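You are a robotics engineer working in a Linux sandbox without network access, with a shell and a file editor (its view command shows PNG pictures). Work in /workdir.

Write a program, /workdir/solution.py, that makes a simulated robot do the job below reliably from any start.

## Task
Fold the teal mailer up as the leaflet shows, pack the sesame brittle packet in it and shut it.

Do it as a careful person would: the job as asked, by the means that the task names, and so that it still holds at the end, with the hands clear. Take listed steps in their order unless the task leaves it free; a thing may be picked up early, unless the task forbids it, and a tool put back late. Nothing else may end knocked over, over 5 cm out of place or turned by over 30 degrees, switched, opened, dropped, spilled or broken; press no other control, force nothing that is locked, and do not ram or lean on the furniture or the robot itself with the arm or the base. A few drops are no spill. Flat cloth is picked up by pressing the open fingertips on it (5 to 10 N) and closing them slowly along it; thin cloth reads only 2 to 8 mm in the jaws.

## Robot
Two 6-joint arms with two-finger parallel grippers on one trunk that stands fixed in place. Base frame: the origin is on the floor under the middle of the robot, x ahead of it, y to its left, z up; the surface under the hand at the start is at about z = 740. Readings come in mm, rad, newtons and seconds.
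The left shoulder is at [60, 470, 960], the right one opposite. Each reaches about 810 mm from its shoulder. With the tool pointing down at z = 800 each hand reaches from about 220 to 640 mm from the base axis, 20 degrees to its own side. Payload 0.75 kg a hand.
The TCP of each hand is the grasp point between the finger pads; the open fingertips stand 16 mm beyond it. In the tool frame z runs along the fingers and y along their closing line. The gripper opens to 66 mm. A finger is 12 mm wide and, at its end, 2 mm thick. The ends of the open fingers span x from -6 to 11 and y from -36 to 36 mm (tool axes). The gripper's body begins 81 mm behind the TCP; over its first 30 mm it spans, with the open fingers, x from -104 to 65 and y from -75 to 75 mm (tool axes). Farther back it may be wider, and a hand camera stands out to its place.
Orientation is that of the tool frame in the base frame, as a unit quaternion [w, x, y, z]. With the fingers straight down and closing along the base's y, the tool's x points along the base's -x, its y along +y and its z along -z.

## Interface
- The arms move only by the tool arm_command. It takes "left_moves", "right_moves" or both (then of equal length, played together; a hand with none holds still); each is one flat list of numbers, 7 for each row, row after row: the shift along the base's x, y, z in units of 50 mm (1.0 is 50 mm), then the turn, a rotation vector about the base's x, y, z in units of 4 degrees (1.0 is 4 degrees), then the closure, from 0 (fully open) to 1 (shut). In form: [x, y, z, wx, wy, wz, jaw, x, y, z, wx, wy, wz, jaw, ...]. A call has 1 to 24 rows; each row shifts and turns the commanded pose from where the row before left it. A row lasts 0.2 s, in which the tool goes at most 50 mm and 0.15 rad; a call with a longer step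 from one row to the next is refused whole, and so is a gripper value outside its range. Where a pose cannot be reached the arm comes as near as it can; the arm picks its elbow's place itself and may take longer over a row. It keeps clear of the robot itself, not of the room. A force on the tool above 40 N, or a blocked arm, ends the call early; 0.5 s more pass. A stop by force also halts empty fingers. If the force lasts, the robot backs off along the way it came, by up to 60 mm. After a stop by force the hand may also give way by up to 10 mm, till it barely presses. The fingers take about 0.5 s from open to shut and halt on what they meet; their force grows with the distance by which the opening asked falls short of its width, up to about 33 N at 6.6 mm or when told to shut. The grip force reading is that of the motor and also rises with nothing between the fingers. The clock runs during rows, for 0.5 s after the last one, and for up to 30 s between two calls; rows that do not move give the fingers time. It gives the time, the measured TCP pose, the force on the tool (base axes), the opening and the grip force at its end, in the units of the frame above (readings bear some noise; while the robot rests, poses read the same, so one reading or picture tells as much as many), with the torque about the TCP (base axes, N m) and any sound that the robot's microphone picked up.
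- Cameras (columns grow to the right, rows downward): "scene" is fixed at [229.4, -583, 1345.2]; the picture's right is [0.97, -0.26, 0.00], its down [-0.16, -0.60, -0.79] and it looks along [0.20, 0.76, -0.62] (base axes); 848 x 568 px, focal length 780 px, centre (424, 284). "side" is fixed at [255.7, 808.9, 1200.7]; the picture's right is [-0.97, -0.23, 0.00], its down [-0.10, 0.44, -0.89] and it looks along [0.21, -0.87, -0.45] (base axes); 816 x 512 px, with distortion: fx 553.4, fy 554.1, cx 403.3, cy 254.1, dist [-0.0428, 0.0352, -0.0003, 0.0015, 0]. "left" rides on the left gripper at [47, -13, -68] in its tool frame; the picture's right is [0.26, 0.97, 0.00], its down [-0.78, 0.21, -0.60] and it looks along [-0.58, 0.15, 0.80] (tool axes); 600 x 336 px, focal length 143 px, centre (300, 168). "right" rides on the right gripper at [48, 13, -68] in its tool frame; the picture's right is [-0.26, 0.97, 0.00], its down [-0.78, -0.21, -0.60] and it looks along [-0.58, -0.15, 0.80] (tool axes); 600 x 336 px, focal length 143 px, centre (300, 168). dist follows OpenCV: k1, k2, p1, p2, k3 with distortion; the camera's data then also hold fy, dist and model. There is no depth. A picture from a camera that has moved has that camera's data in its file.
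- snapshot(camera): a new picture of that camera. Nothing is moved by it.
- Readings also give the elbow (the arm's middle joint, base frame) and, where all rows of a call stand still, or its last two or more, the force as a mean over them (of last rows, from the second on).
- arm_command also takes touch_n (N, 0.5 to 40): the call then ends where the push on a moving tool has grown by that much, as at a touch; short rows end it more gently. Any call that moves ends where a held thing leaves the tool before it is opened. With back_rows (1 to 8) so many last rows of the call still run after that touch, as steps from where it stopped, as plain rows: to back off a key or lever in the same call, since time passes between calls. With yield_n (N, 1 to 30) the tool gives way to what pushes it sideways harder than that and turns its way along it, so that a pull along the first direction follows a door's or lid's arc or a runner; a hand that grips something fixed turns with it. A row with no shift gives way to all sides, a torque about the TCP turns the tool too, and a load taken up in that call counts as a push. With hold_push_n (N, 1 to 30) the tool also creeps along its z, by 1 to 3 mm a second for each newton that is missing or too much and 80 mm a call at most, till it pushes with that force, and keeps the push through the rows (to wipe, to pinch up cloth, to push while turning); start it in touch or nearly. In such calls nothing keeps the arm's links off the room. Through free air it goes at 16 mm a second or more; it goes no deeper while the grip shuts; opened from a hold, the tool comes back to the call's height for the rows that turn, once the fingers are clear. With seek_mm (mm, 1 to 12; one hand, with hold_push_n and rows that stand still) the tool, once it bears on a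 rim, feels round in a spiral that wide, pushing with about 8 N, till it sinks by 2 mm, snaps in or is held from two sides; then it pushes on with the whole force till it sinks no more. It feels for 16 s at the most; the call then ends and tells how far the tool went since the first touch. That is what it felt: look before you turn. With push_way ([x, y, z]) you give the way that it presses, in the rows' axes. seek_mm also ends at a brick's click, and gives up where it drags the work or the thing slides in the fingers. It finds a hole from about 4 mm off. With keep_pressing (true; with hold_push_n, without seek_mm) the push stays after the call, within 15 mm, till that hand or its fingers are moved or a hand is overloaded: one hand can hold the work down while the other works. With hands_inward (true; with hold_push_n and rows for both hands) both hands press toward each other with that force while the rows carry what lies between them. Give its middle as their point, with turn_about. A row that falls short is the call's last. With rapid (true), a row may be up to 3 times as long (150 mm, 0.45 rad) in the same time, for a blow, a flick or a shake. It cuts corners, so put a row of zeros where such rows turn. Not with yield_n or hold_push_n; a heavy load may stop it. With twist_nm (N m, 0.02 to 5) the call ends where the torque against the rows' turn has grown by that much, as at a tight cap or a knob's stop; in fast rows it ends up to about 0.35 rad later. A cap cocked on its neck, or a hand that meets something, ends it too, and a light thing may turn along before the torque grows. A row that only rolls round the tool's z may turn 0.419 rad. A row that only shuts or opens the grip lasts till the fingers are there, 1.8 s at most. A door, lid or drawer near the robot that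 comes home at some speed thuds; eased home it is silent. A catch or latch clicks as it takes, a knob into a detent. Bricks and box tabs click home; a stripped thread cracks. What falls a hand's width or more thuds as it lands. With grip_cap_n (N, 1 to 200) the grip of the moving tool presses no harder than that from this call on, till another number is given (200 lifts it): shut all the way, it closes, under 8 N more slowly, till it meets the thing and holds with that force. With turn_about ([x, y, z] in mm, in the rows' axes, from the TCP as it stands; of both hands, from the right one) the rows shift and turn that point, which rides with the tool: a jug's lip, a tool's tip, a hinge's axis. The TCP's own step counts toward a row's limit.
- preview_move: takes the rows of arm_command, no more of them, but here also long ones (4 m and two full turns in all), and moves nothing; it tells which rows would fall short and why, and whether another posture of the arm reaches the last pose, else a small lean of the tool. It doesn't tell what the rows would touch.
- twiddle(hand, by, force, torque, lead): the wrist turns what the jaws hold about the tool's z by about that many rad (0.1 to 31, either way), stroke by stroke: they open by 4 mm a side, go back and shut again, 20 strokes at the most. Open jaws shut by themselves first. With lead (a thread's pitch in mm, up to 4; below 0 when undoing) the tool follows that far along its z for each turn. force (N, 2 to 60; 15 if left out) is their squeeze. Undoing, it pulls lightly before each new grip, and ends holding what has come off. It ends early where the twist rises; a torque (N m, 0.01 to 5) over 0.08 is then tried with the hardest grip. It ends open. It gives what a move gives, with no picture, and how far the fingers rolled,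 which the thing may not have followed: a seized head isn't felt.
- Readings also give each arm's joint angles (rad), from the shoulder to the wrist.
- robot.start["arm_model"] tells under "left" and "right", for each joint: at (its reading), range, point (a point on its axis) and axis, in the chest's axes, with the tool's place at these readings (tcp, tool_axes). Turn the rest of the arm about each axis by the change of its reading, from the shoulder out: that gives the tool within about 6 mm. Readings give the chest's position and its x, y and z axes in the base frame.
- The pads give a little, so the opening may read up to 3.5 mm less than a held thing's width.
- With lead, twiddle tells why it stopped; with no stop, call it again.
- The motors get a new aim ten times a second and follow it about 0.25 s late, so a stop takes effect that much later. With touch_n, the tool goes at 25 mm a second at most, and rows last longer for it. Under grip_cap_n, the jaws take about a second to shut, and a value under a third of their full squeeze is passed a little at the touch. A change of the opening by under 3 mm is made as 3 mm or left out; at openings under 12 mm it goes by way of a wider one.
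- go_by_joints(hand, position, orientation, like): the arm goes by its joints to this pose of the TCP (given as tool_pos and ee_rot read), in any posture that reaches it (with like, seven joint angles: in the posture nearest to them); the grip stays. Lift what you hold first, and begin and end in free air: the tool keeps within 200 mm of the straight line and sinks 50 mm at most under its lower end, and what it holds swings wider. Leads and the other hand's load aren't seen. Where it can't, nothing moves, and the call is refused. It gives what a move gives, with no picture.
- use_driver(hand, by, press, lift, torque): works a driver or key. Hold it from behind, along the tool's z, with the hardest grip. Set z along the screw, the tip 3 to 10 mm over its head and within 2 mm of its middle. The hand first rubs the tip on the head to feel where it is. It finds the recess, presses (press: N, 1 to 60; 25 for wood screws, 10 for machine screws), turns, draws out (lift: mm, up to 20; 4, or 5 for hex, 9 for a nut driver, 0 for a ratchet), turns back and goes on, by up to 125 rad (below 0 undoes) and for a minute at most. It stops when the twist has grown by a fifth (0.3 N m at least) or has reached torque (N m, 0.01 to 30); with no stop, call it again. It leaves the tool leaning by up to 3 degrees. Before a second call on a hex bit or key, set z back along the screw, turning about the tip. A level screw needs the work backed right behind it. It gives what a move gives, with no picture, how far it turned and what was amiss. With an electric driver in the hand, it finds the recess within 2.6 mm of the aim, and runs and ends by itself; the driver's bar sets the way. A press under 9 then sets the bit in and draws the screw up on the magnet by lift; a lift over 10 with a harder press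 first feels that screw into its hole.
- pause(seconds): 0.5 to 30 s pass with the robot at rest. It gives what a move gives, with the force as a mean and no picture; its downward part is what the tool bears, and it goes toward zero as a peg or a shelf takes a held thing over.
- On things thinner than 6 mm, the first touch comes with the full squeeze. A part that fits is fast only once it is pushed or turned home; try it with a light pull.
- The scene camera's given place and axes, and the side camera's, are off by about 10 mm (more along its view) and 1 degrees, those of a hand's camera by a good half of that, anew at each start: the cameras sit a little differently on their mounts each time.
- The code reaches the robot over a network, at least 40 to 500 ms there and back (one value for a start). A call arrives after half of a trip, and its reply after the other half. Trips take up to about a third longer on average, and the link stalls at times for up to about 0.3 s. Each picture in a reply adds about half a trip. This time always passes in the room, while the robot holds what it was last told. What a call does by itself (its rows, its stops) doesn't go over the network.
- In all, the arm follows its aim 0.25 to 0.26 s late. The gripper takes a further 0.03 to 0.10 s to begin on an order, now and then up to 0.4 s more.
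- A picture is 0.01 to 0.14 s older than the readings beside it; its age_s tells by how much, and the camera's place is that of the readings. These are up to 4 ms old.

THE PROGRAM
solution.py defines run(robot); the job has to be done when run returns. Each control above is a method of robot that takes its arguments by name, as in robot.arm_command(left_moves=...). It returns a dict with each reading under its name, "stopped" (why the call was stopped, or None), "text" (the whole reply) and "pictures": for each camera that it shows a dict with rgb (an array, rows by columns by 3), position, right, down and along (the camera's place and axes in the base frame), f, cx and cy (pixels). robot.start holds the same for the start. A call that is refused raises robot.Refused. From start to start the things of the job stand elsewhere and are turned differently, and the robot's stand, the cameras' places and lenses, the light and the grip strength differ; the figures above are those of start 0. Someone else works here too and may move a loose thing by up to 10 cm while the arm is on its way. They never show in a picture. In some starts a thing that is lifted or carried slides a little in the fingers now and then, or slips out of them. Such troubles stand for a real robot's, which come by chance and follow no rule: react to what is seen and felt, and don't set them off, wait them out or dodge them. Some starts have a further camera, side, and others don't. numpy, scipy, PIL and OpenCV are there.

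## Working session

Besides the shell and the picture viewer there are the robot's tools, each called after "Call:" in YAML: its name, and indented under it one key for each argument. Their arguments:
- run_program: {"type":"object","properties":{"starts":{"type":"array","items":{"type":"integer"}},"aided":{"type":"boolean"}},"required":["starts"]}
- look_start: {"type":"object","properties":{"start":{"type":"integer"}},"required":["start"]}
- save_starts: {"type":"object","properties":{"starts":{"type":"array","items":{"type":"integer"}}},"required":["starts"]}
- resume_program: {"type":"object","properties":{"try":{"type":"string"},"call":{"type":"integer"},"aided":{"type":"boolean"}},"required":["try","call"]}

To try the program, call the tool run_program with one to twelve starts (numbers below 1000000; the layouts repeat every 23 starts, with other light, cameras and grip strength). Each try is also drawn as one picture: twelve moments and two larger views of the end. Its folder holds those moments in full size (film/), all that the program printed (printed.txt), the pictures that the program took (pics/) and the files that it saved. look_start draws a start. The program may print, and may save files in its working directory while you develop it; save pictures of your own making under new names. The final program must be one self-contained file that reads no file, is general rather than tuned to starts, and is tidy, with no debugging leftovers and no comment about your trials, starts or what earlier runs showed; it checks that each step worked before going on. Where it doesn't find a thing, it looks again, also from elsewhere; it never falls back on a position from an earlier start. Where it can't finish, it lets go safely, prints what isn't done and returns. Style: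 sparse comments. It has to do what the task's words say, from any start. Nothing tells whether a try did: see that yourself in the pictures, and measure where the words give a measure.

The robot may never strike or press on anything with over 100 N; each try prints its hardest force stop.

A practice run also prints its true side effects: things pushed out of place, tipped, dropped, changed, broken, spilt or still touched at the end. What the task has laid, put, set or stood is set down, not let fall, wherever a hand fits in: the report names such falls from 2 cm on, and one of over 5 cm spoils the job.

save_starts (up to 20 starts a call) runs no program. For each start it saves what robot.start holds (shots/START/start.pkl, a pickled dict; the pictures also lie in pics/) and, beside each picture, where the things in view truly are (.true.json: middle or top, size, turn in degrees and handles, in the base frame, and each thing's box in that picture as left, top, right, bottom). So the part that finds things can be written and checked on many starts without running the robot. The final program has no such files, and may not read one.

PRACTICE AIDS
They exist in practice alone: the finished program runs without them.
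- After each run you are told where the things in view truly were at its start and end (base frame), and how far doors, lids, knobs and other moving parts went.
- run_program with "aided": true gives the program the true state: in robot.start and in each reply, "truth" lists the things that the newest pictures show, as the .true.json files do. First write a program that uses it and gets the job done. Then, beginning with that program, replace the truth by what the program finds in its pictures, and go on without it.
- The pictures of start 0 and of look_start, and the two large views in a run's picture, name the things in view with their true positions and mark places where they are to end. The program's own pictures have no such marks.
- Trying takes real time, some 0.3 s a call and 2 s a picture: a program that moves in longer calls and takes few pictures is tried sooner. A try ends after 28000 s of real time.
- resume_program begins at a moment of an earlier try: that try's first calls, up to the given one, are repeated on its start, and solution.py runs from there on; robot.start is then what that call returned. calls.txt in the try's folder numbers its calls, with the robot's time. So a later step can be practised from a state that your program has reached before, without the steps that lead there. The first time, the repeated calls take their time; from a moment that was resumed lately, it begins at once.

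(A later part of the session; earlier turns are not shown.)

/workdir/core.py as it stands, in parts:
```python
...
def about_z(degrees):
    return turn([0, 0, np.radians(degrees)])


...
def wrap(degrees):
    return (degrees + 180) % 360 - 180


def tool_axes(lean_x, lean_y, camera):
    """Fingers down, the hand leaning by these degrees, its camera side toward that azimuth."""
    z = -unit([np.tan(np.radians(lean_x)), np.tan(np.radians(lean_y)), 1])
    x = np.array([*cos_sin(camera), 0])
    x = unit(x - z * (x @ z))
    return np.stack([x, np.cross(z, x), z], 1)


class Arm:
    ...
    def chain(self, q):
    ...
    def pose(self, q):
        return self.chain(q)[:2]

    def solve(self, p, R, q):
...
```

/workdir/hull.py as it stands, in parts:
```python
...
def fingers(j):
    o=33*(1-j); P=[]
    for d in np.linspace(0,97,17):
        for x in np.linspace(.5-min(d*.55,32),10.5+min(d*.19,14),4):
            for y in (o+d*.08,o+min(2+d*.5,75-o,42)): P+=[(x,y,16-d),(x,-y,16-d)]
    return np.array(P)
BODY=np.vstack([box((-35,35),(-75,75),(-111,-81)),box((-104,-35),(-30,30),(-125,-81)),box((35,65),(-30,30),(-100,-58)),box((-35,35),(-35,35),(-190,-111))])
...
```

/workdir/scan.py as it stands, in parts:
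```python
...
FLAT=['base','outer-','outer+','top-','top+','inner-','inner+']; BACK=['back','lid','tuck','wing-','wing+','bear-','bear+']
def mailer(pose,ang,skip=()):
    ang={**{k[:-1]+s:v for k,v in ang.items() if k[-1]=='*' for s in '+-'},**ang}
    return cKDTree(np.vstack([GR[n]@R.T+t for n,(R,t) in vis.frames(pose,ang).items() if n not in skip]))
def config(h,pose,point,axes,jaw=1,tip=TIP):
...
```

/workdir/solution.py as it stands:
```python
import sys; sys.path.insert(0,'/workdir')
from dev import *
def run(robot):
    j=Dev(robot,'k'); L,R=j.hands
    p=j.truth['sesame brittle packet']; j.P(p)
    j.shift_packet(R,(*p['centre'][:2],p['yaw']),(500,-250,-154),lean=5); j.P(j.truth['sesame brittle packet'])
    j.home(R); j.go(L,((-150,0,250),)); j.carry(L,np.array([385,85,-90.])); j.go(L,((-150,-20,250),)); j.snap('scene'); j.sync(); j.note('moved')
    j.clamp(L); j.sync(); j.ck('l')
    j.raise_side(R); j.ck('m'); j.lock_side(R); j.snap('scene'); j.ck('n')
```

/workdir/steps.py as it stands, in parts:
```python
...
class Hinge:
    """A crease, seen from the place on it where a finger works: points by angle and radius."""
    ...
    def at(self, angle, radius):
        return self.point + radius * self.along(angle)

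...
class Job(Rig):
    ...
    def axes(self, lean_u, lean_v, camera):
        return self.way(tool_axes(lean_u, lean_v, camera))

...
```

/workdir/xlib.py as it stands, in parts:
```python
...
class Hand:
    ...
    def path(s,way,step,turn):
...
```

View /workdir/runs/038_start19/film.png

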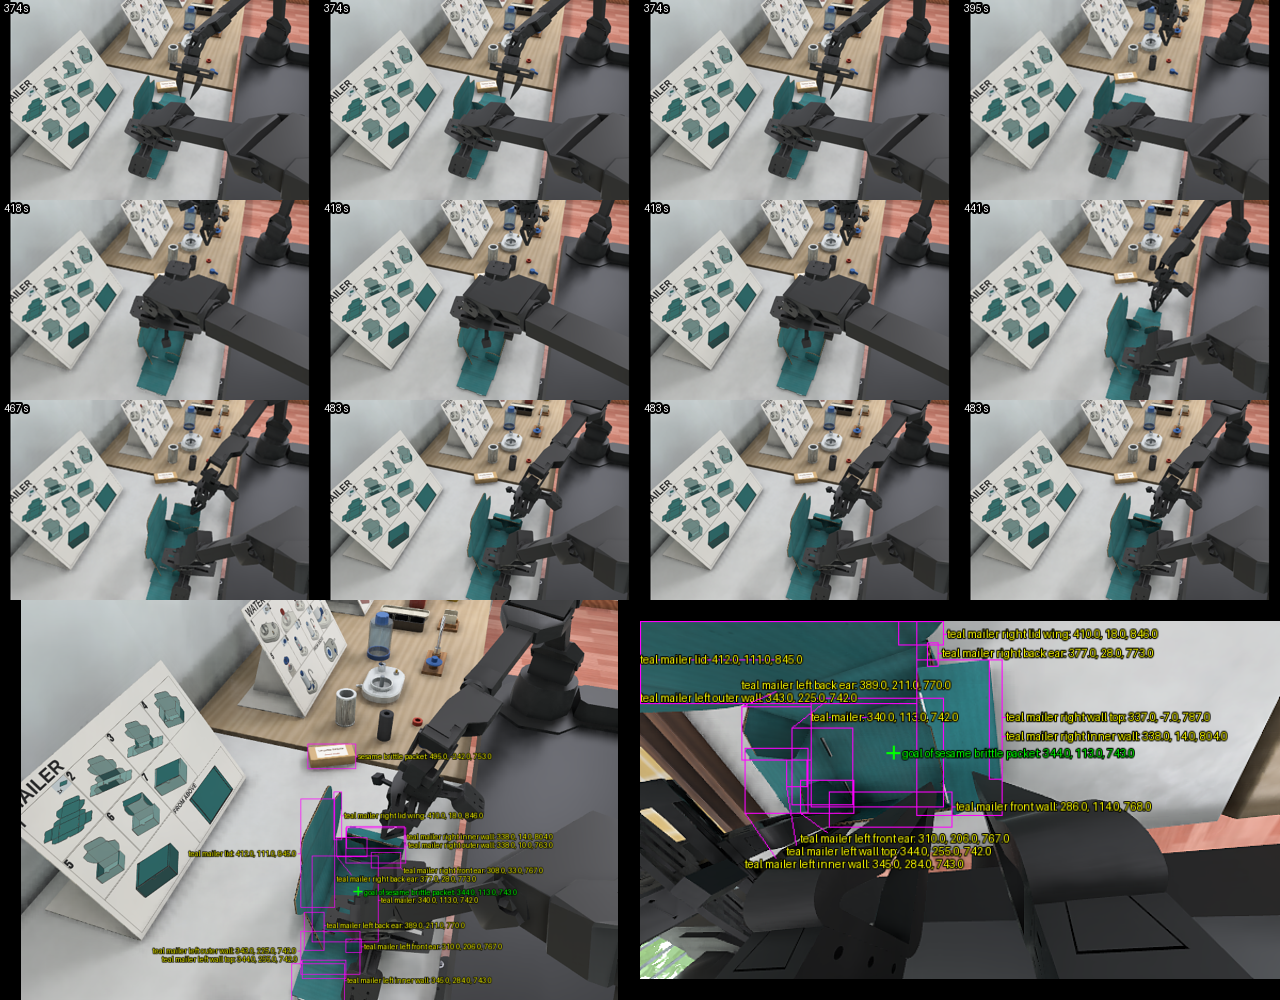

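```bash
cd /workdir && python3 - <<'E'
import pickle,sys,numpy as np
sys.path.insert(0,'.')
np.set_printoptions(precision=3,suppress=True)
for c in 'ejkl':
    d=pickle.load(open(f'tmp/ck/{c}.pkl','rb'))
    for h in d['hands']: print(c,h.name,'q',h.q,'dq',h.q-h.measured,'bias',h.bias,'sense',h.sense)
E
```

```text
e left q [ 0.268  1.024  0.883  0.451  1.45  -0.501] dq [-0.013  0.012 -0.045 -0.002  0.036 -0.001] bias [ 0.    -0.016  0.067  0.005 -0.046 -0.022] sense [-1.  1. -1. -1.  1. -1.]
e right q [0.912 0.405 1.828 0.586 0.403 0.733] dq [ 0.003 -0.005  0.005 -0.007 -0.005  0.007] bias [ 0.     0.002  0.028  0.047 -0.025 -0.053] sense [-1. -1. -1. -1.  1.  1.]
j left q [ 0.628 -0.045  1.806  0.001  1.381  0.627] dq [-0.005  0.009 -0.014 -0.003  0.012  0.002] bias [-0.013 -0.009  0.014 -0.001 -0.004 -0.012] sense [-1. -1.  1. -1.  1.  1.]
j right q [0.717 0.035 1.71  0.001 1.397 0.715] dq [ 0.001  0.011 -0.018 -0.018 -0.011  0.038] bias [-0.001 -0.017  0.058  0.001 -0.035 -0.009] sense [ 1. -1.  1. -1.  1.  1.]
k left q [0.588 0.294 1.924 0.357 0.646 1.877] dq [ 0.001 -0.004  0.004 -0.026 -0.006  0.029] bias [-0.015  0.001  0.032  0.039 -0.022 -0.06 ] sense [-1. -1.  1.  1.  1. -1.]
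k right q [ 0.873  0.461  1.633  0.489  0.683 -1.   ] dq [-0.002 -0.007  0.037  0.015 -0.012 -0.016] bias [-0.001 -0.006  0.063  0.041 -0.05  -0.048] sense [-1. -1.  1. -1.  1.  1.]
l left q [0.724 0.403 2.184 1.049 0.425 1.331] dq [-0.004  0.05  -0.083 -0.003  0.023 -0.001] bias [-0.01  -0.021  0.118  0.044 -0.028 -0.057] sense [-1. -1.  1.  1. -1. -1.]
l right q [0.717 0.035 1.71  0.001 1.397 0.715] dq [-0.004 -0.016  0.02  -0.044 -0.007  0.039] bias [ 0.    -0.02   0.084  0.041 -0.06  -0.014] sense [ 1. -1.  1.  1.  1.  1.]
```

```bash
cd /workdir && cat > dp.py <<'E'
import sys; sys.path.insert(0,'/workdir')
from scan import *
from hull import box
from functools import lru_cache
HP={j:np.vstack([fingers(j),BODY]) for j in (0,.25,.4,.5,.75,1)}
def hand_pts(point,axes,jaw,tip):
    R=tool_axes(*axes); P=(HP[jaw]-tip)@R.T; return P+point,np.linalg.norm(P,axis=1)
def kin(h,pose,point,axes,tip):
    Z=about_z(pose[2]); R=Z@tool_axes(*axes); t=np.array([*pose[:2],740])+Z@point; a=A[h]; p=t-R@tip
    heading=np.arctan2(*(p-a.points[0])[1::-1])-np.arctan2(*(a.p0-a.points[0])[1::-1]); r=a.range.copy(); a.range[5]=-9,9
    q,m=a.solve(p,R,np.array([a.q0[0]+heading*a.axes[0,2],.6,1.2,0,1.3,0])); a.range[:]=r
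    if m>1 or abs(q[3])>2 or q[4]<.15: return None
    q[5]=np.radians(wrap(np.degrees(q[5]))); P=a.chain(q)[3]; H=BODY@R.T+p; L=np.vstack([np.linspace(P[2],P[4],12),np.linspace(P[4],p-R[:,2]*190,3)])
    d=lambda a:np.hypot(np.maximum(a[:,0]-177,0),np.maximum(a[:,2]-833,0)).min()
    easel=(600+(H[:,2]-740)*.3-H[:,0]).min()
    q=np.degrees(q); return q,dict(q5=q[4]-8,j6=(175-abs(q[5])),q1=(66-q[1])*1.2,room=min(d(H)-15,d(L)-50),easel=easel+10),(L-[*pose[:2],740])@Z
def plan(h,poses,stations,LU,LV,CAM,other=None,near=28,cap=22,show=True):
    """stations: (point,jaw,tip,angles,skip)"""
    layers=[]
    if other: O=[config(HANDS[1-HANDS.index(h)],p,*other) for p in poses]; O=[(cKDTree((o['H']-[*p[:2],740])@about_z(p[2])),(o['L']-[*p[:2],740])@about_z(p[2])) for o,p in zip(O,poses)]
    for point,jaw,tip,ang,skip in stations:
        M=mailer((0,0,0),ang,skip); lay={}
        for a in itertools.product(LU,LV,CAM):
            P,d=hand_pts(np.array(point,float),a,jaw,tip); m={'table':P[d>60,2].min()-5}
            if m['table']<3: continue
            far=d>near; m['box']=((M.query(P[far]+[0,0,740],distance_upper_bound=40)[0]-1)*np.clip(80/d[far],1,2.5)).min()
            if m['box']<3: continue
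            if other: m['hand']=O[0][0].query(P,distance_upper_bound=50)[0].min()-6
            if min(m.values())<2: continue
            Q=[]
            for i,p in enumerate(poses):
                k=kin(h,p,np.array(point,float),a,tip)
                if k is None: break
                Q.append(k[0])
                if other: k[1]['arm']=min(O[i][0].query(k[2])[0].min()-35,cKDTree(P).query(O[i][1])[0].min()-35,cKDTree(k[2]).query(O[i][1])[0].min()-70)
                for n,v in k[1].items(): m[n]=min(m.get(n,99),v)
            else: lay[a]=(min(m.values()),m,np.array(Q))
        layers.append(lay)
    best={a:(min(v[0],cap),min(v[0],cap),[a]) for a,v in layers[0].items()}
    for k in range(1,len(layers)):
        new={}
        for a,v in layers[k].items():
            c=[(min(s,v[0]),t+min(v[0],cap)-.03*(abs(a[0]-b[0])+abs(a[1]-b[1])+abs(wrap(a[2]-b[2]))),p+[a]) for b,(s,t,p) in best.items()
               if abs(a[0]-b[0])<=12 and abs(a[1]-b[1])<=12 and abs(wrap(a[2]-b[2]))<=31 and np.abs(v[2]-layers[k-1][b][2]).max()<70]
            if c: new[a]=max(c,key=lambda x:x[0]+.05*x[1])
        best=new
        if not best: print('dead at',k,[len(l) for l in layers]); return
    s,t,p=max(best.values(),key=lambda x:x[0]+.05*x[1]); print(h,'margin %.0f'%s)
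    for k,a in enumerate(p):
        m=layers[k][a][1]; print('  ',np.round(stations[k][0]),a,{n:int(v) for n,v in m.items() if v<cap-2})
    return p
E
cat > tmp/s.py <<'E'
import sys; sys.path.insert(0,'/workdir')
from dp import *
s=int(sys.argv[1]); h=HANDS[s>0]; k='-+'[s>0]
poses=[(380,60,-90),(410,30,-90)]+([(370,110,-90)] if s>0 else [])
st=[]
for a,r in ((-15,44),(15,44),(45,42),(70,42),(95,42),(120,40),(145,38)):
    hg=Hinge((82.4*s,54,24),(s,0,0),(0,-1,0))
    st.append((hg.at(a,r),1,TIP,{'front':90,'back':91,'lid':8,'fear*':0,'bear'+k:max(a+12,0)},FLAT))
plan(h,poses,st,[s*a for a in range(-10,51,10)],range(-40,21,10),range(-180,180,15),other=((-35*s,-54,37),(-28*s,0,-90+90*s)))
E
time (python3 tmp/s.py 1 > tmp/o1 & python3 tmp/s.py -1 > tmp/o2; wait; cat tmp/o1 tmp/o2)
```

```text
right margin 3
   [125.  65.  24.] (20, -40, 90) {'table': 16, 'box': 3, 'q5': 8}
   [125.  43.  24.] (20, -40, 75) {'box': 16, 'q5': 10}
   [112.  24.  24.] (20, -40, 90) {'table': 16, 'box': 9, 'q5': 12}
   [97. 15. 24.] (10, -30, 90) {'box': 8, 'q5': 19}
   [79. 12. 24.] (10, -30, 90) {'box': 5}
   [62. 19. 24.] (10, -30, 90) {'box': 7, 'hand': 15, 'q1': 16}
   [51. 32. 24.] (10, -40, 90) {'table': 18, 'box': 6, 'hand': 5, 'q1': 12}
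dead at 5 [307, 308, 248, 134, 53, 2, 5]
real	0m15.235s
user	0m27.489s
sys	0m0.102s
```

```bash
cd /workdir && sed -i "s/'back':91,'lid':8/'back':int(sys.argv[2]),'lid':int(sys.argv[3])/" tmp/s.py; for c in "91 -25" "91 0" "60 10"; do echo $c; (python3 tmp/s.py 1 $c > tmp/o1 & python3 tmp/s.py -1 $c > tmp/o2; wait; cat tmp/o1 tmp/o2); done 2>&1 | head -36
```

```text
91 -25
right margin 14
   [125.  65.  24.] (40, 0, -150) {'box': 18}
   [125.  43.  24.] (30, -10, -165) {'box': 15, 'q5': 15}
   [112.  24.  24.] (20, -10, 165) {'box': 17}
   [97. 15. 24.] (10, -20, -165) {'box': 15}
   [79. 12. 24.] (10, -20, -165) {'box': 19}
   [62. 19. 24.] (10, -20, -165) {'box': 16, 'q1': 16}
   [51. 32. 24.] (10, -30, -165) {'box': 16, 'hand': 17, 'j6': 13, 'q1': 13}
left margin 10
   [-125.   65.   24.] (-40, -10, -75) {}
   [-125.   43.   24.] (-40, -10, -75) {}
   [-112.   24.   24.] (-30, -10, -75) {'box': 14, 'q5': 15}
   [-97.  15.  24.] (-20, -10, -60) {'box': 15, 'q5': 13}
   [-79.  12.  24.] (-10, -20, -60) {'box': 17, 'q5': 13}
   [-62.  19.  24.] (-10, -20, -30) {'box': 15, 'q5': 15}
   [-51.  32.  24.] (-10, -20, 0) {'box': 10, 'q5': 17}
91 0
right margin 5
   [125.  65.  24.] (20, -40, 165) {'box': 8, 'q5': 8}
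   [125.  43.  24.] (10, -40, 135) {'box': 10, 'q5': 18}
   [112.  24.  24.] (10, -30, 105) {'box': 9, 'q5': 17}
   [97. 15. 24.] (10, -30, 90) {'box': 8, 'q5': 19}
   [79. 12. 24.] (0, -20, 90) {'box': 8, 'hand': 15, 'q1': 12}
   [62. 19. 24.] (10, -30, 90) {'box': 8, 'hand': 15, 'q1': 16}
   [51. 32. 24.] (10, -40, 90) {'table': 18, 'box': 6, 'hand': 5, 'q1': 12}
left margin 4
   [-125.   65.   24.] (-10, -40, 15) {'box': 3, 'q5': 13}
   [-125.   43.   24.] (-10, -40, 30) {'box': 16, 'q5': 14}
   [-112.   24.   24.] (-10, -30, 60) {'box': 5, 'q5': 8}
   [-97.  15.  24.] (-10, -30, 90) {'box': 8, 'q5': 10}
   [-79.  12.  24.] (0, -20, 90) {'box': 8, 'hand': 15}
   [-62.  19.  24.] (-10, -30, 90) {'box': 8, 'hand': 15, 'q5': 13}
   [-51.  32.  24.] (-10, -40, 90) {'table': 18, 'box': 6, 'hand': 5, 'q5': 19}
60 10
right margin 18
```

```bash
cd /workdir && for r in 030 031 032 033; do echo "== $r"; tail -n +3 runs/${r}_start19/solution.py; done; cut -c1-170 runs/031_start19/log.txt | head -40; cut -c1-170 runs/032_start19/log.txt; cut -c1-170 runs/033_start19/log.txt
```

```text
== 030
def run(robot):
    j=Dev(robot,'c'); L,R=j.hands
    j.go(L,((0,200,130),))
    j.hold(R,(0,-66),(0,-42,180),13); j.sync()
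    h=Hinge((0,107,0),(0,1,0),camera=180); e=j.peel(L,h,153.3,38,11,2)
    j.ck('d'); z=h.point[2]
    h=Hinge((0,-54,z),(0,1,0),camera=180); j.sweep(L,h,e+161,(25,45,65,80),1.2,overlap=16,spiral=20)
    j.snap('scene')
    j.go(L,*[(h.at(a,e+161-18),None,None,(0,0,0)) for a in (70,60,50)]); j.note('down',L)
    j.leave(R,height=110,via=(0,-20)); j.note('free',L)
    j.go(L,*[(h.at(a,e+161-16),None,None,(0,0,0)) for a in (40,30,20,10,5)]); j.note('down',L)
    j.go(L,((0,280,20),)); j.note('rest',L); j.ck('e')
    j.hold(R,(0,-8),(0,-33,180),10); j.sync()
    h=Hinge((0,54,z),(0,1,0),camera=180); j.sweep(L,h,e+53,(30,60,90),1.8)
    j.snap('scene')
    j.go(L,*[(h.at(a,e+53-14+d),None,None,(0,0,0)) for a,d in ((70,0),(50,0),(35,5),(35,40))]); j.note('back',L)
    j.leave(R); j.ck('f')
== 031
def run(robot):
    j=Dev(robot,'c'); L,R=j.hands
    goal=np.array([375,55,-40.])
    for k in range(3):
        d=goal-j.pose
        if np.abs(d/[10,10,4]).max()<1: break
        j.drag({L:((-45,165),(-10,15,200)),R:((70,-50),(-12,-25,200))},j.pose+1.25*d)
        j.snap('scene'); j.sync(goal); j.note('drag')
    j.leave(L); j.leave(R); j.ck('c2')
    j.go(L,((0,200,130),))
    j.hold(R,(10,-66),(15,-30,200),13); j.sync()
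    h=Hinge((10,107,0),(0,1,0),camera=180); e=j.peel(L,h,153.3,38,11,2)
    z=h.point[2]
    h=Hinge((10,-54,z),(0,1,0),camera=180); j.sweep(L,h,e+161,(40,75),1.2,overlap=16,spiral=20)
    j.go(L,*[(h.at(a,e+161-18),None,None,(0,0,0)) for a in (65,55,45)]); j.note('down',L)
    j.leave(R,height=110,via=(0,-20)); j.note('free',L)
    j.go(L,*[(h.at(a,e+161-16),None,None,(0,0,0)) for a in (35,25,15,8,5)],((10,280,20),)); j.sync(); j.note('rest',L); j.ck('e')
    j.hold(R,(125,-5),(38,-20,-90),13,height=90); j.sync()
    h=Hinge((-15,54,z),(0,1,0),camera=180); j.sweep(L,h,e+53,(45,90,130,155,168,175),1.8,last_lean=40,spiral=50)
    j.snap('scene')
    j.go(L,*[(h.at(a,e+53-14+d),j.outer_finger(h,l)[0],None,(0,0,0)) for a,d,l in ((150,-40,40),(130,-30,35),(110,-10,28),(90,0,20),(75,5,15),(75,40,10))]); j.note('back',L)
    j.leave(R); j.ck('f')
== 032
def run(robot):
    j=Dev(robot,'e'); L,R=j.hands; e=149.9+53; z=-.6
    j.leave(L,height=100); j.go(R,((60,-140,120),))
    j.hold(L,(-10,-12),(-30,35,-130),15,height=80); j.sync()
    h=Hinge((35,-54,0),(0,-1,0),camera=180,aside=(22,0))
    r=j.find_edge(R,h,46,24,4,opening=33); j.P('r',r)
    j.arc(R,h,(10,r,24,5,3),(30,min(r+3,45),24,5,7),(55,41,24,1,8)); j.note('55',R)
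    j.arc(R,h,(65,41,24,0,8),(90,42,24,0,8)); j.note('90',R)
    j.arc(R,h,(100,43,24,0,8),(115,44,24,2,8),(132,42,24,3,8)); j.note('132',R); j.ck('g')
    j.leave(L,height=80,via=(-15,25)); j.note('alone',R)
    j.arc(R,h,(140,42,24,2,8),(155,42,20,0,8)); j.note('155',R)
    j.arc(R,h,(165,42,20,0,8)); j.note('165',R)
    j.arc(R,h,(155,42,20,0,0),(80,45,20,0,0),(70,80,20,0,0)); j.note('free',R)
    j.go(R,((120,-90,110),)); j.snap('scene'); j.sync(); j.note('rest')
    j.hold(R,(128,-5),(38,-20,-90),15,height=100); j.sync(); j.ck('h')
    h=Hinge((-15,54,z),(0,1,0),camera=180); j.enter(L,h.at(0,e+14),h.lean(32),0,TIP+JAW*np.sign(tool_axes(0,0,180)[1,1])); j.slip_under(L,h,e,32)
    j.arc(L,h,(10,e-10,32,0,1.8),(60,e-12,32,0,1.8)); j.note('60',L)
    j.arc(L,h,(70,e-12,32,0,1.8),(148,e-12,32,0,1.8)); j.note('148',L)
    j.arc(L,h,(135,e-12,32,0,0),(75,e-12,32,0,0),(72,e+25,32,0,0)); j.note('back',L); j.ck('i')
    h=Hinge((20,54,z),(0,1,0),camera=180,aside=(-18,0)); L.tip=TIP
    j.go(L,(h.at(55,e+25),h.lean(50),1),(h.at(50,95),))
    j.arc(L,h,(60,92,50,0,0),(90,92,50,0,3),(125,92,40,1,4)); j.note('125',L)
    j.arc(L,h,(135,90,40,1,4),(147,90,35,0,4)); j.note('147',L)
    j.arc(L,h,(155,88,35,0,10)); j.note('155',L)
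    j.arc(L,h,(158,88,35,0,14)); j.note('158',L)
    j.arc(L,h,(150,88,35,0,0),(80,92,50,0,0),(60,110,50,0,0)); j.note('free',L)
    j.leave(R,via=(20,-30)); j.snap('scene'); j.sync(back=82,lid=15,tuck=0); j.note('rest'); j.ck('j')
== 033
def run(robot):
    j=Dev(robot,'g'); L,R=j.hands; e=149.9+53; z=-.6
    h=Hinge((35,-54,3),(0,-1,0),camera=180,aside=(22,0))
    j.arc(R,h,(136,42,24,3,10)); j.note('136',R)
    j.robot.pause(seconds=15); j.note('waited',R)
    j.arc(R,h,(130,42,24,0,0),(75,45,24,0,0),(65,80,24,0,0)); j.note('free',R)
    j.leave(L,height=80,via=(-15,25))
    j.go(R,((120,-90,110),)); j.snap('scene'); j.sync(); j.note('rest')
    j.hold(R,(128,-5),(38,-20,-90),13,height=90); j.sync(); j.ck('h')
    h=Hinge((-15,54,z),(0,1,0),camera=180); j.enter(L,h.at(0,e+14),h.lean(32),0,TIP+JAW*np.sign(tool_axes(0,0,180)[1,1])); j.slip_under(L,h,e,32)
    j.arc(L,h,(10,e-10,32,0,1.8),(60,e-12,32,0,1.8)); j.note('60',L)
    j.arc(L,h,(70,e-12,32,0,1.8),(130,e-12,32,0,1.8)); j.note('130',L)
    j.arc(L,h,(140,e-12,32,0,1.8),(148,e-12,32,0,1.8)); j.note('148',L)
    j.arc(L,h,(153,e-12,32,0,1.8)); j.note('153',L)
    j.arc(L,h,(135,e-12,32,0,0),(75,e-12,32,0,0)); j.note('back',L); j.ck('i')
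    j.arc(L,h,(72,e-55,35,0,0),(100,e-55,35,0,2.4),(145,e-55,35,0,2.4)); j.note('145',L)
    j.arc(L,h,(150,e-55,35,0,2.4)); j.note('150',L)
    j.arc(L,h,(154,e-55,35,0,2.4)); j.note('154',L)
    j.arc(L,h,(145,e-55,35,0,0),(80,e-40,15,0,0),(78,e+40,10,0,0)); j.note('back',L)
    j.leave(R,via=(20,-30)); j.snap('scene'); j.sync(back=78,lid=15,tuck=0); j.note('rest')
    j.home(R); j.carry(L,np.array([420,50,-90.])); j.home(L); j.snap('scene'); j.sync(); j.note('moved'); j.ck('j')
24 dragged  @ 396 18 -24 [ 70.4 -53.5   3.6] F [-2 13 -1] max 12 13
26 drag  @ 396 17 -24
35 dragged  @ 382 51 -37 [ 68.8 -47.7   3.9] F [ 2 -5 -2] max 10 5
37 drag  @ 381 51 -38
CK c2 39 /workdir/runs/031_start19
44 hold  @ 381 51 -38 [ 13.9 -66.2   2.7] F [ 2  2 16] max 5 16
48 landed  @ 381 51 -38 [  7.7 268.5  -0.6] F [-1 -1  6] max 6 17
50 edge  @ 381 51 -38 [  5.  256.9   0.2] F [13 16  4] max 21 17
51 peel T=9 lid=33 @ 380 49 -37 [  3.8 226.8  88.3] F [ 9 14  4] max 16 19
52 peeled lid=8 @ 380 49 -38 [  6.1 265.1  20.3] F [-13  -5   1] max 13 18
54 under lid=8 @ 380 49 -38 [  8.3 245.8  -0.7] F [15  7 -4] max 17 17
55 sweep 40 B=11 F=22 T=2 lid=25 o+=2 o-=2 @ 378 46 -38 tilt 22 [ 10.5 162.3 179.2] F [-1  1 -6] max 6 18
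56 sweep 75 B=13 F=54 T=2 lid=29 o+=3 o-=3 @ 366 31 -38 tilt 54 [ 14.   13.1 269.2] F [-18   2  -6] max 19 18
57 down B=4 F=34 T=2 lid=17 o+=3 o-=2 @ 375 42 -38 tilt 34 [ 11.8 147.  197.4] F [2 2 3] max 4 15
58 free B=3 F=27 T=2 lid=15 @ 370 33 -38 tilt 33 [ 11.5 148.4 195.4] F [-2  0  2] max 2 6
59 rest F=25 lid=12 @ 374 39 -37 [ 11.3 285.6  14. ] F [-15  -6   2] max 15 6
CK e 59 /workdir/runs/031_start19
63 hold F=25 lid=12 @ 374 39 -37 [125.1  -3.    3.8] F [ 5 10 16] max 9 19
65 under F=25 lid=12 @ 374 39 -37 [-18.7 246.4  -0.8] F [12  6 -2] max 13 19
66 sweep 45 B=19 F=25 T=4 lid=36 @ 374 39 -37 tilt 1 [-18.1 172.6 118.2] F [ 0  2 -6] max 6 18
67 sweep 90 B=49 F=25 T=3 lid=60 @ 374 39 -37 [-16.7  48.7 155.8] F [-13   2   0] max 13 18
68 sweep 130 B=80 F=25 T=3 lid=73 @ 374 39 -37 [-19.  -47.2 107. ] F [2 1 4] max 4 16
69 sweep 155 B=100 F=25 T=3 lid=82 @ 374 39 -37 [-20.6 -78.6  51.7] F [-1  0  4] max 3 17
70 sweep 168 B=112 F=13 lid=81 @ 374 39 -37 [-21.4 -87.1  22.2] F [-11   4   6] max 13 15
71 sweep 175 B=118 T=-6 lid=81 @ 374 39 -37 [-21.1 -89.5   9.8] F [-13   5  12] max 18 15
73 back B=63 F=11 lid=46 @ 374 39 -37 [-16.6 107.4 213.2] F [ 1  1 -5] max 5 15
CK f 74 /workdir/runs/031_start19
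65 hold F=25 lid=12 @ 374 39 -37 [ -9.9 -11.1   0.8] F [ 3 -2 15] max 15 6
69 landed F=24 lid=12 @ 374 39 -37 [  35.3 -109.9    3. ] F [-1 -3  8] max 20 8
71 edge F=24 lid=12 @ 374 39 -37 [ 34.8 -98.5   3.3] F [ -1 -17  13] max 18 20
r 44.51856180937553
72 55 F=66 lid=12 @ 374 39 -37 [ 36.3 -72.1  39.9] F [ -1 -16  -1] max 19 15
73 90 F=97 lid=12 @ 374 39 -37 [ 36.2 -50.2  44.4] F [ -1 -18   1] max 19 17
74 132 F=137 fe+=-4 fe-=-4 lid=12 @ 374 39 -37 [ 35.8 -25.8  31.9] F [  0 -17  10] max 18 19
CK g 74 /workdir/runs/032_start19
75 alone F=137 fe+=-4 fe-=-4 lid=12 @ 374 44 -37 [ 33.2 -25.4  29.6] F [  0 -11   7] max 9 13
76 155 F=141 fe+=-7 fe-=-7 lid=11 @ 379 54 -35 [ 32.1 -10.5  27.4] F [ -1 -16  16] max 8 22
77 165 F=144 fe+=-14 fe-=-14 lid=11 @ 382 58 -36 [31.8 -5.8 25.3] F [  0 -17  20] max 7 26
78 free F=81 fe+=-3 fe-=-3 lid=11 @ 386 65 -34 [ 32.5 -79.2  76.2] F [ 2 13 -4] max 6 13
80 rest F=81 fe+=-3 fe-=-3 lid=11 @ 386 65 -34
75 136 F=141 fe+=-11 fe-=-11 lid=12 @ 374 39 -37 [ 36.2 -24.3  29.9] F [  1 -16  13] max 19 20
76 waited F=144 fe+=-21 fe-=-21 lid=12 @ 374 40 -37 [ 36.2 -24.3  29.9] F [  1 -16  13] max 19 20
77 free F=86 fe+=-9 fe-=-9 lid=12 @ 374 40 -37 [ 34.1 -86.6  73.2] F [ 0 10 -5] max 20 10
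80 rest F=86 fe+=-9 fe-=-9 lid=12 @ 372 43 -37
84 hold F=86 fe+=-9 fe-=-9 lid=12 @ 372 43 -37 [127.9  -2.3   4. ] F [ 7 13 16] max 6 21
CK h 84 /workdir/runs/033_start19
88 under F=86 fe+=-9 fe-=-9 lid=12 @ 372 43 -37 [-14.6 249.6   2.1] F [14  5 -5] max 16 17
89 60 B=35 F=86 T=3 fe+=-9 fe-=-9 lid=33 @ 372 43 -37 tilt 1 [-13.8 148.8 164.8] F [ 0  1 -7] max 6 16
90 130 B=107 F=86 T=3 fe+=-9 fe-=-9 lid=32 @ 372 43 -37 [-11.7 -69.7 144.2] F [-13   4   1] max 13 16
91 148 B=125 F=86 T=3 fe+=-9 fe-=-9 lid=31 @ 372 43 -37 [ -11.6 -107.9   99.2] F [-12   4   2] max 12 16
92 153 B=132 F=86 T=3 fe+=-9 fe-=-9 lid=30 @ 372 43 -37 [ -11.6 -116.9   84.4] F [-11   5   2] max 12 16
93 back B=67 F=86 T=2 fe+=-9 fe-=-9 lid=16 @ 372 43 -37 [-13.6 103.6 182. ] F [ 2 -1  3] max 3 16
CK i 93 /workdir/runs/033_start19
94 145 B=131 F=86 fe+=-9 fe-=-9 lid=23 @ 372 43 -37 [-11.8 -67.   82.2] F [-11   3   3] max 11 15
95 150 B=135 F=86 fe+=-9 fe-=-9 lid=26 @ 372 43 -37 [-11.9 -73.3  71.2] F [-11   4   3] max 12 16
96 154 B=136 F=86 be+=-2 fe+=-9 fe-=-9 lid=30 @ 372 43 -37 [-11.7 -77.4  61.6] F [-11   4   3] max 12 16
97 back B=76 F=86 fe+=-9 fe-=-9 lid=16 @ 372 43 -37 [-13.2 104.9 236.8] F [ 1  1 -5] max 5 15
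99 rest B=76 F=86 fe+=-9 fe-=-9 lid=16 @ 372 42 -37
103 gripped B=72 F=86 T=2 fe+=-9 fe-=-9 lid=20 @ 372 42 -38 [ -0.1  63.7 173.1] F [ 7 -3  6] max 9 8
105 carried B=69 F=85 fe+=-9 fe-=-9 lid=14 @ 424 45 -91 tilt 9 [ -0.4  63.1 194.4] F [-11 -13  -3] max 17 6
109 moved B=76 F=85 fe+=-9 fe-=-9 lid=15 @ 424 47 -91
CK j 109 /workdir/runs/033_start19
```

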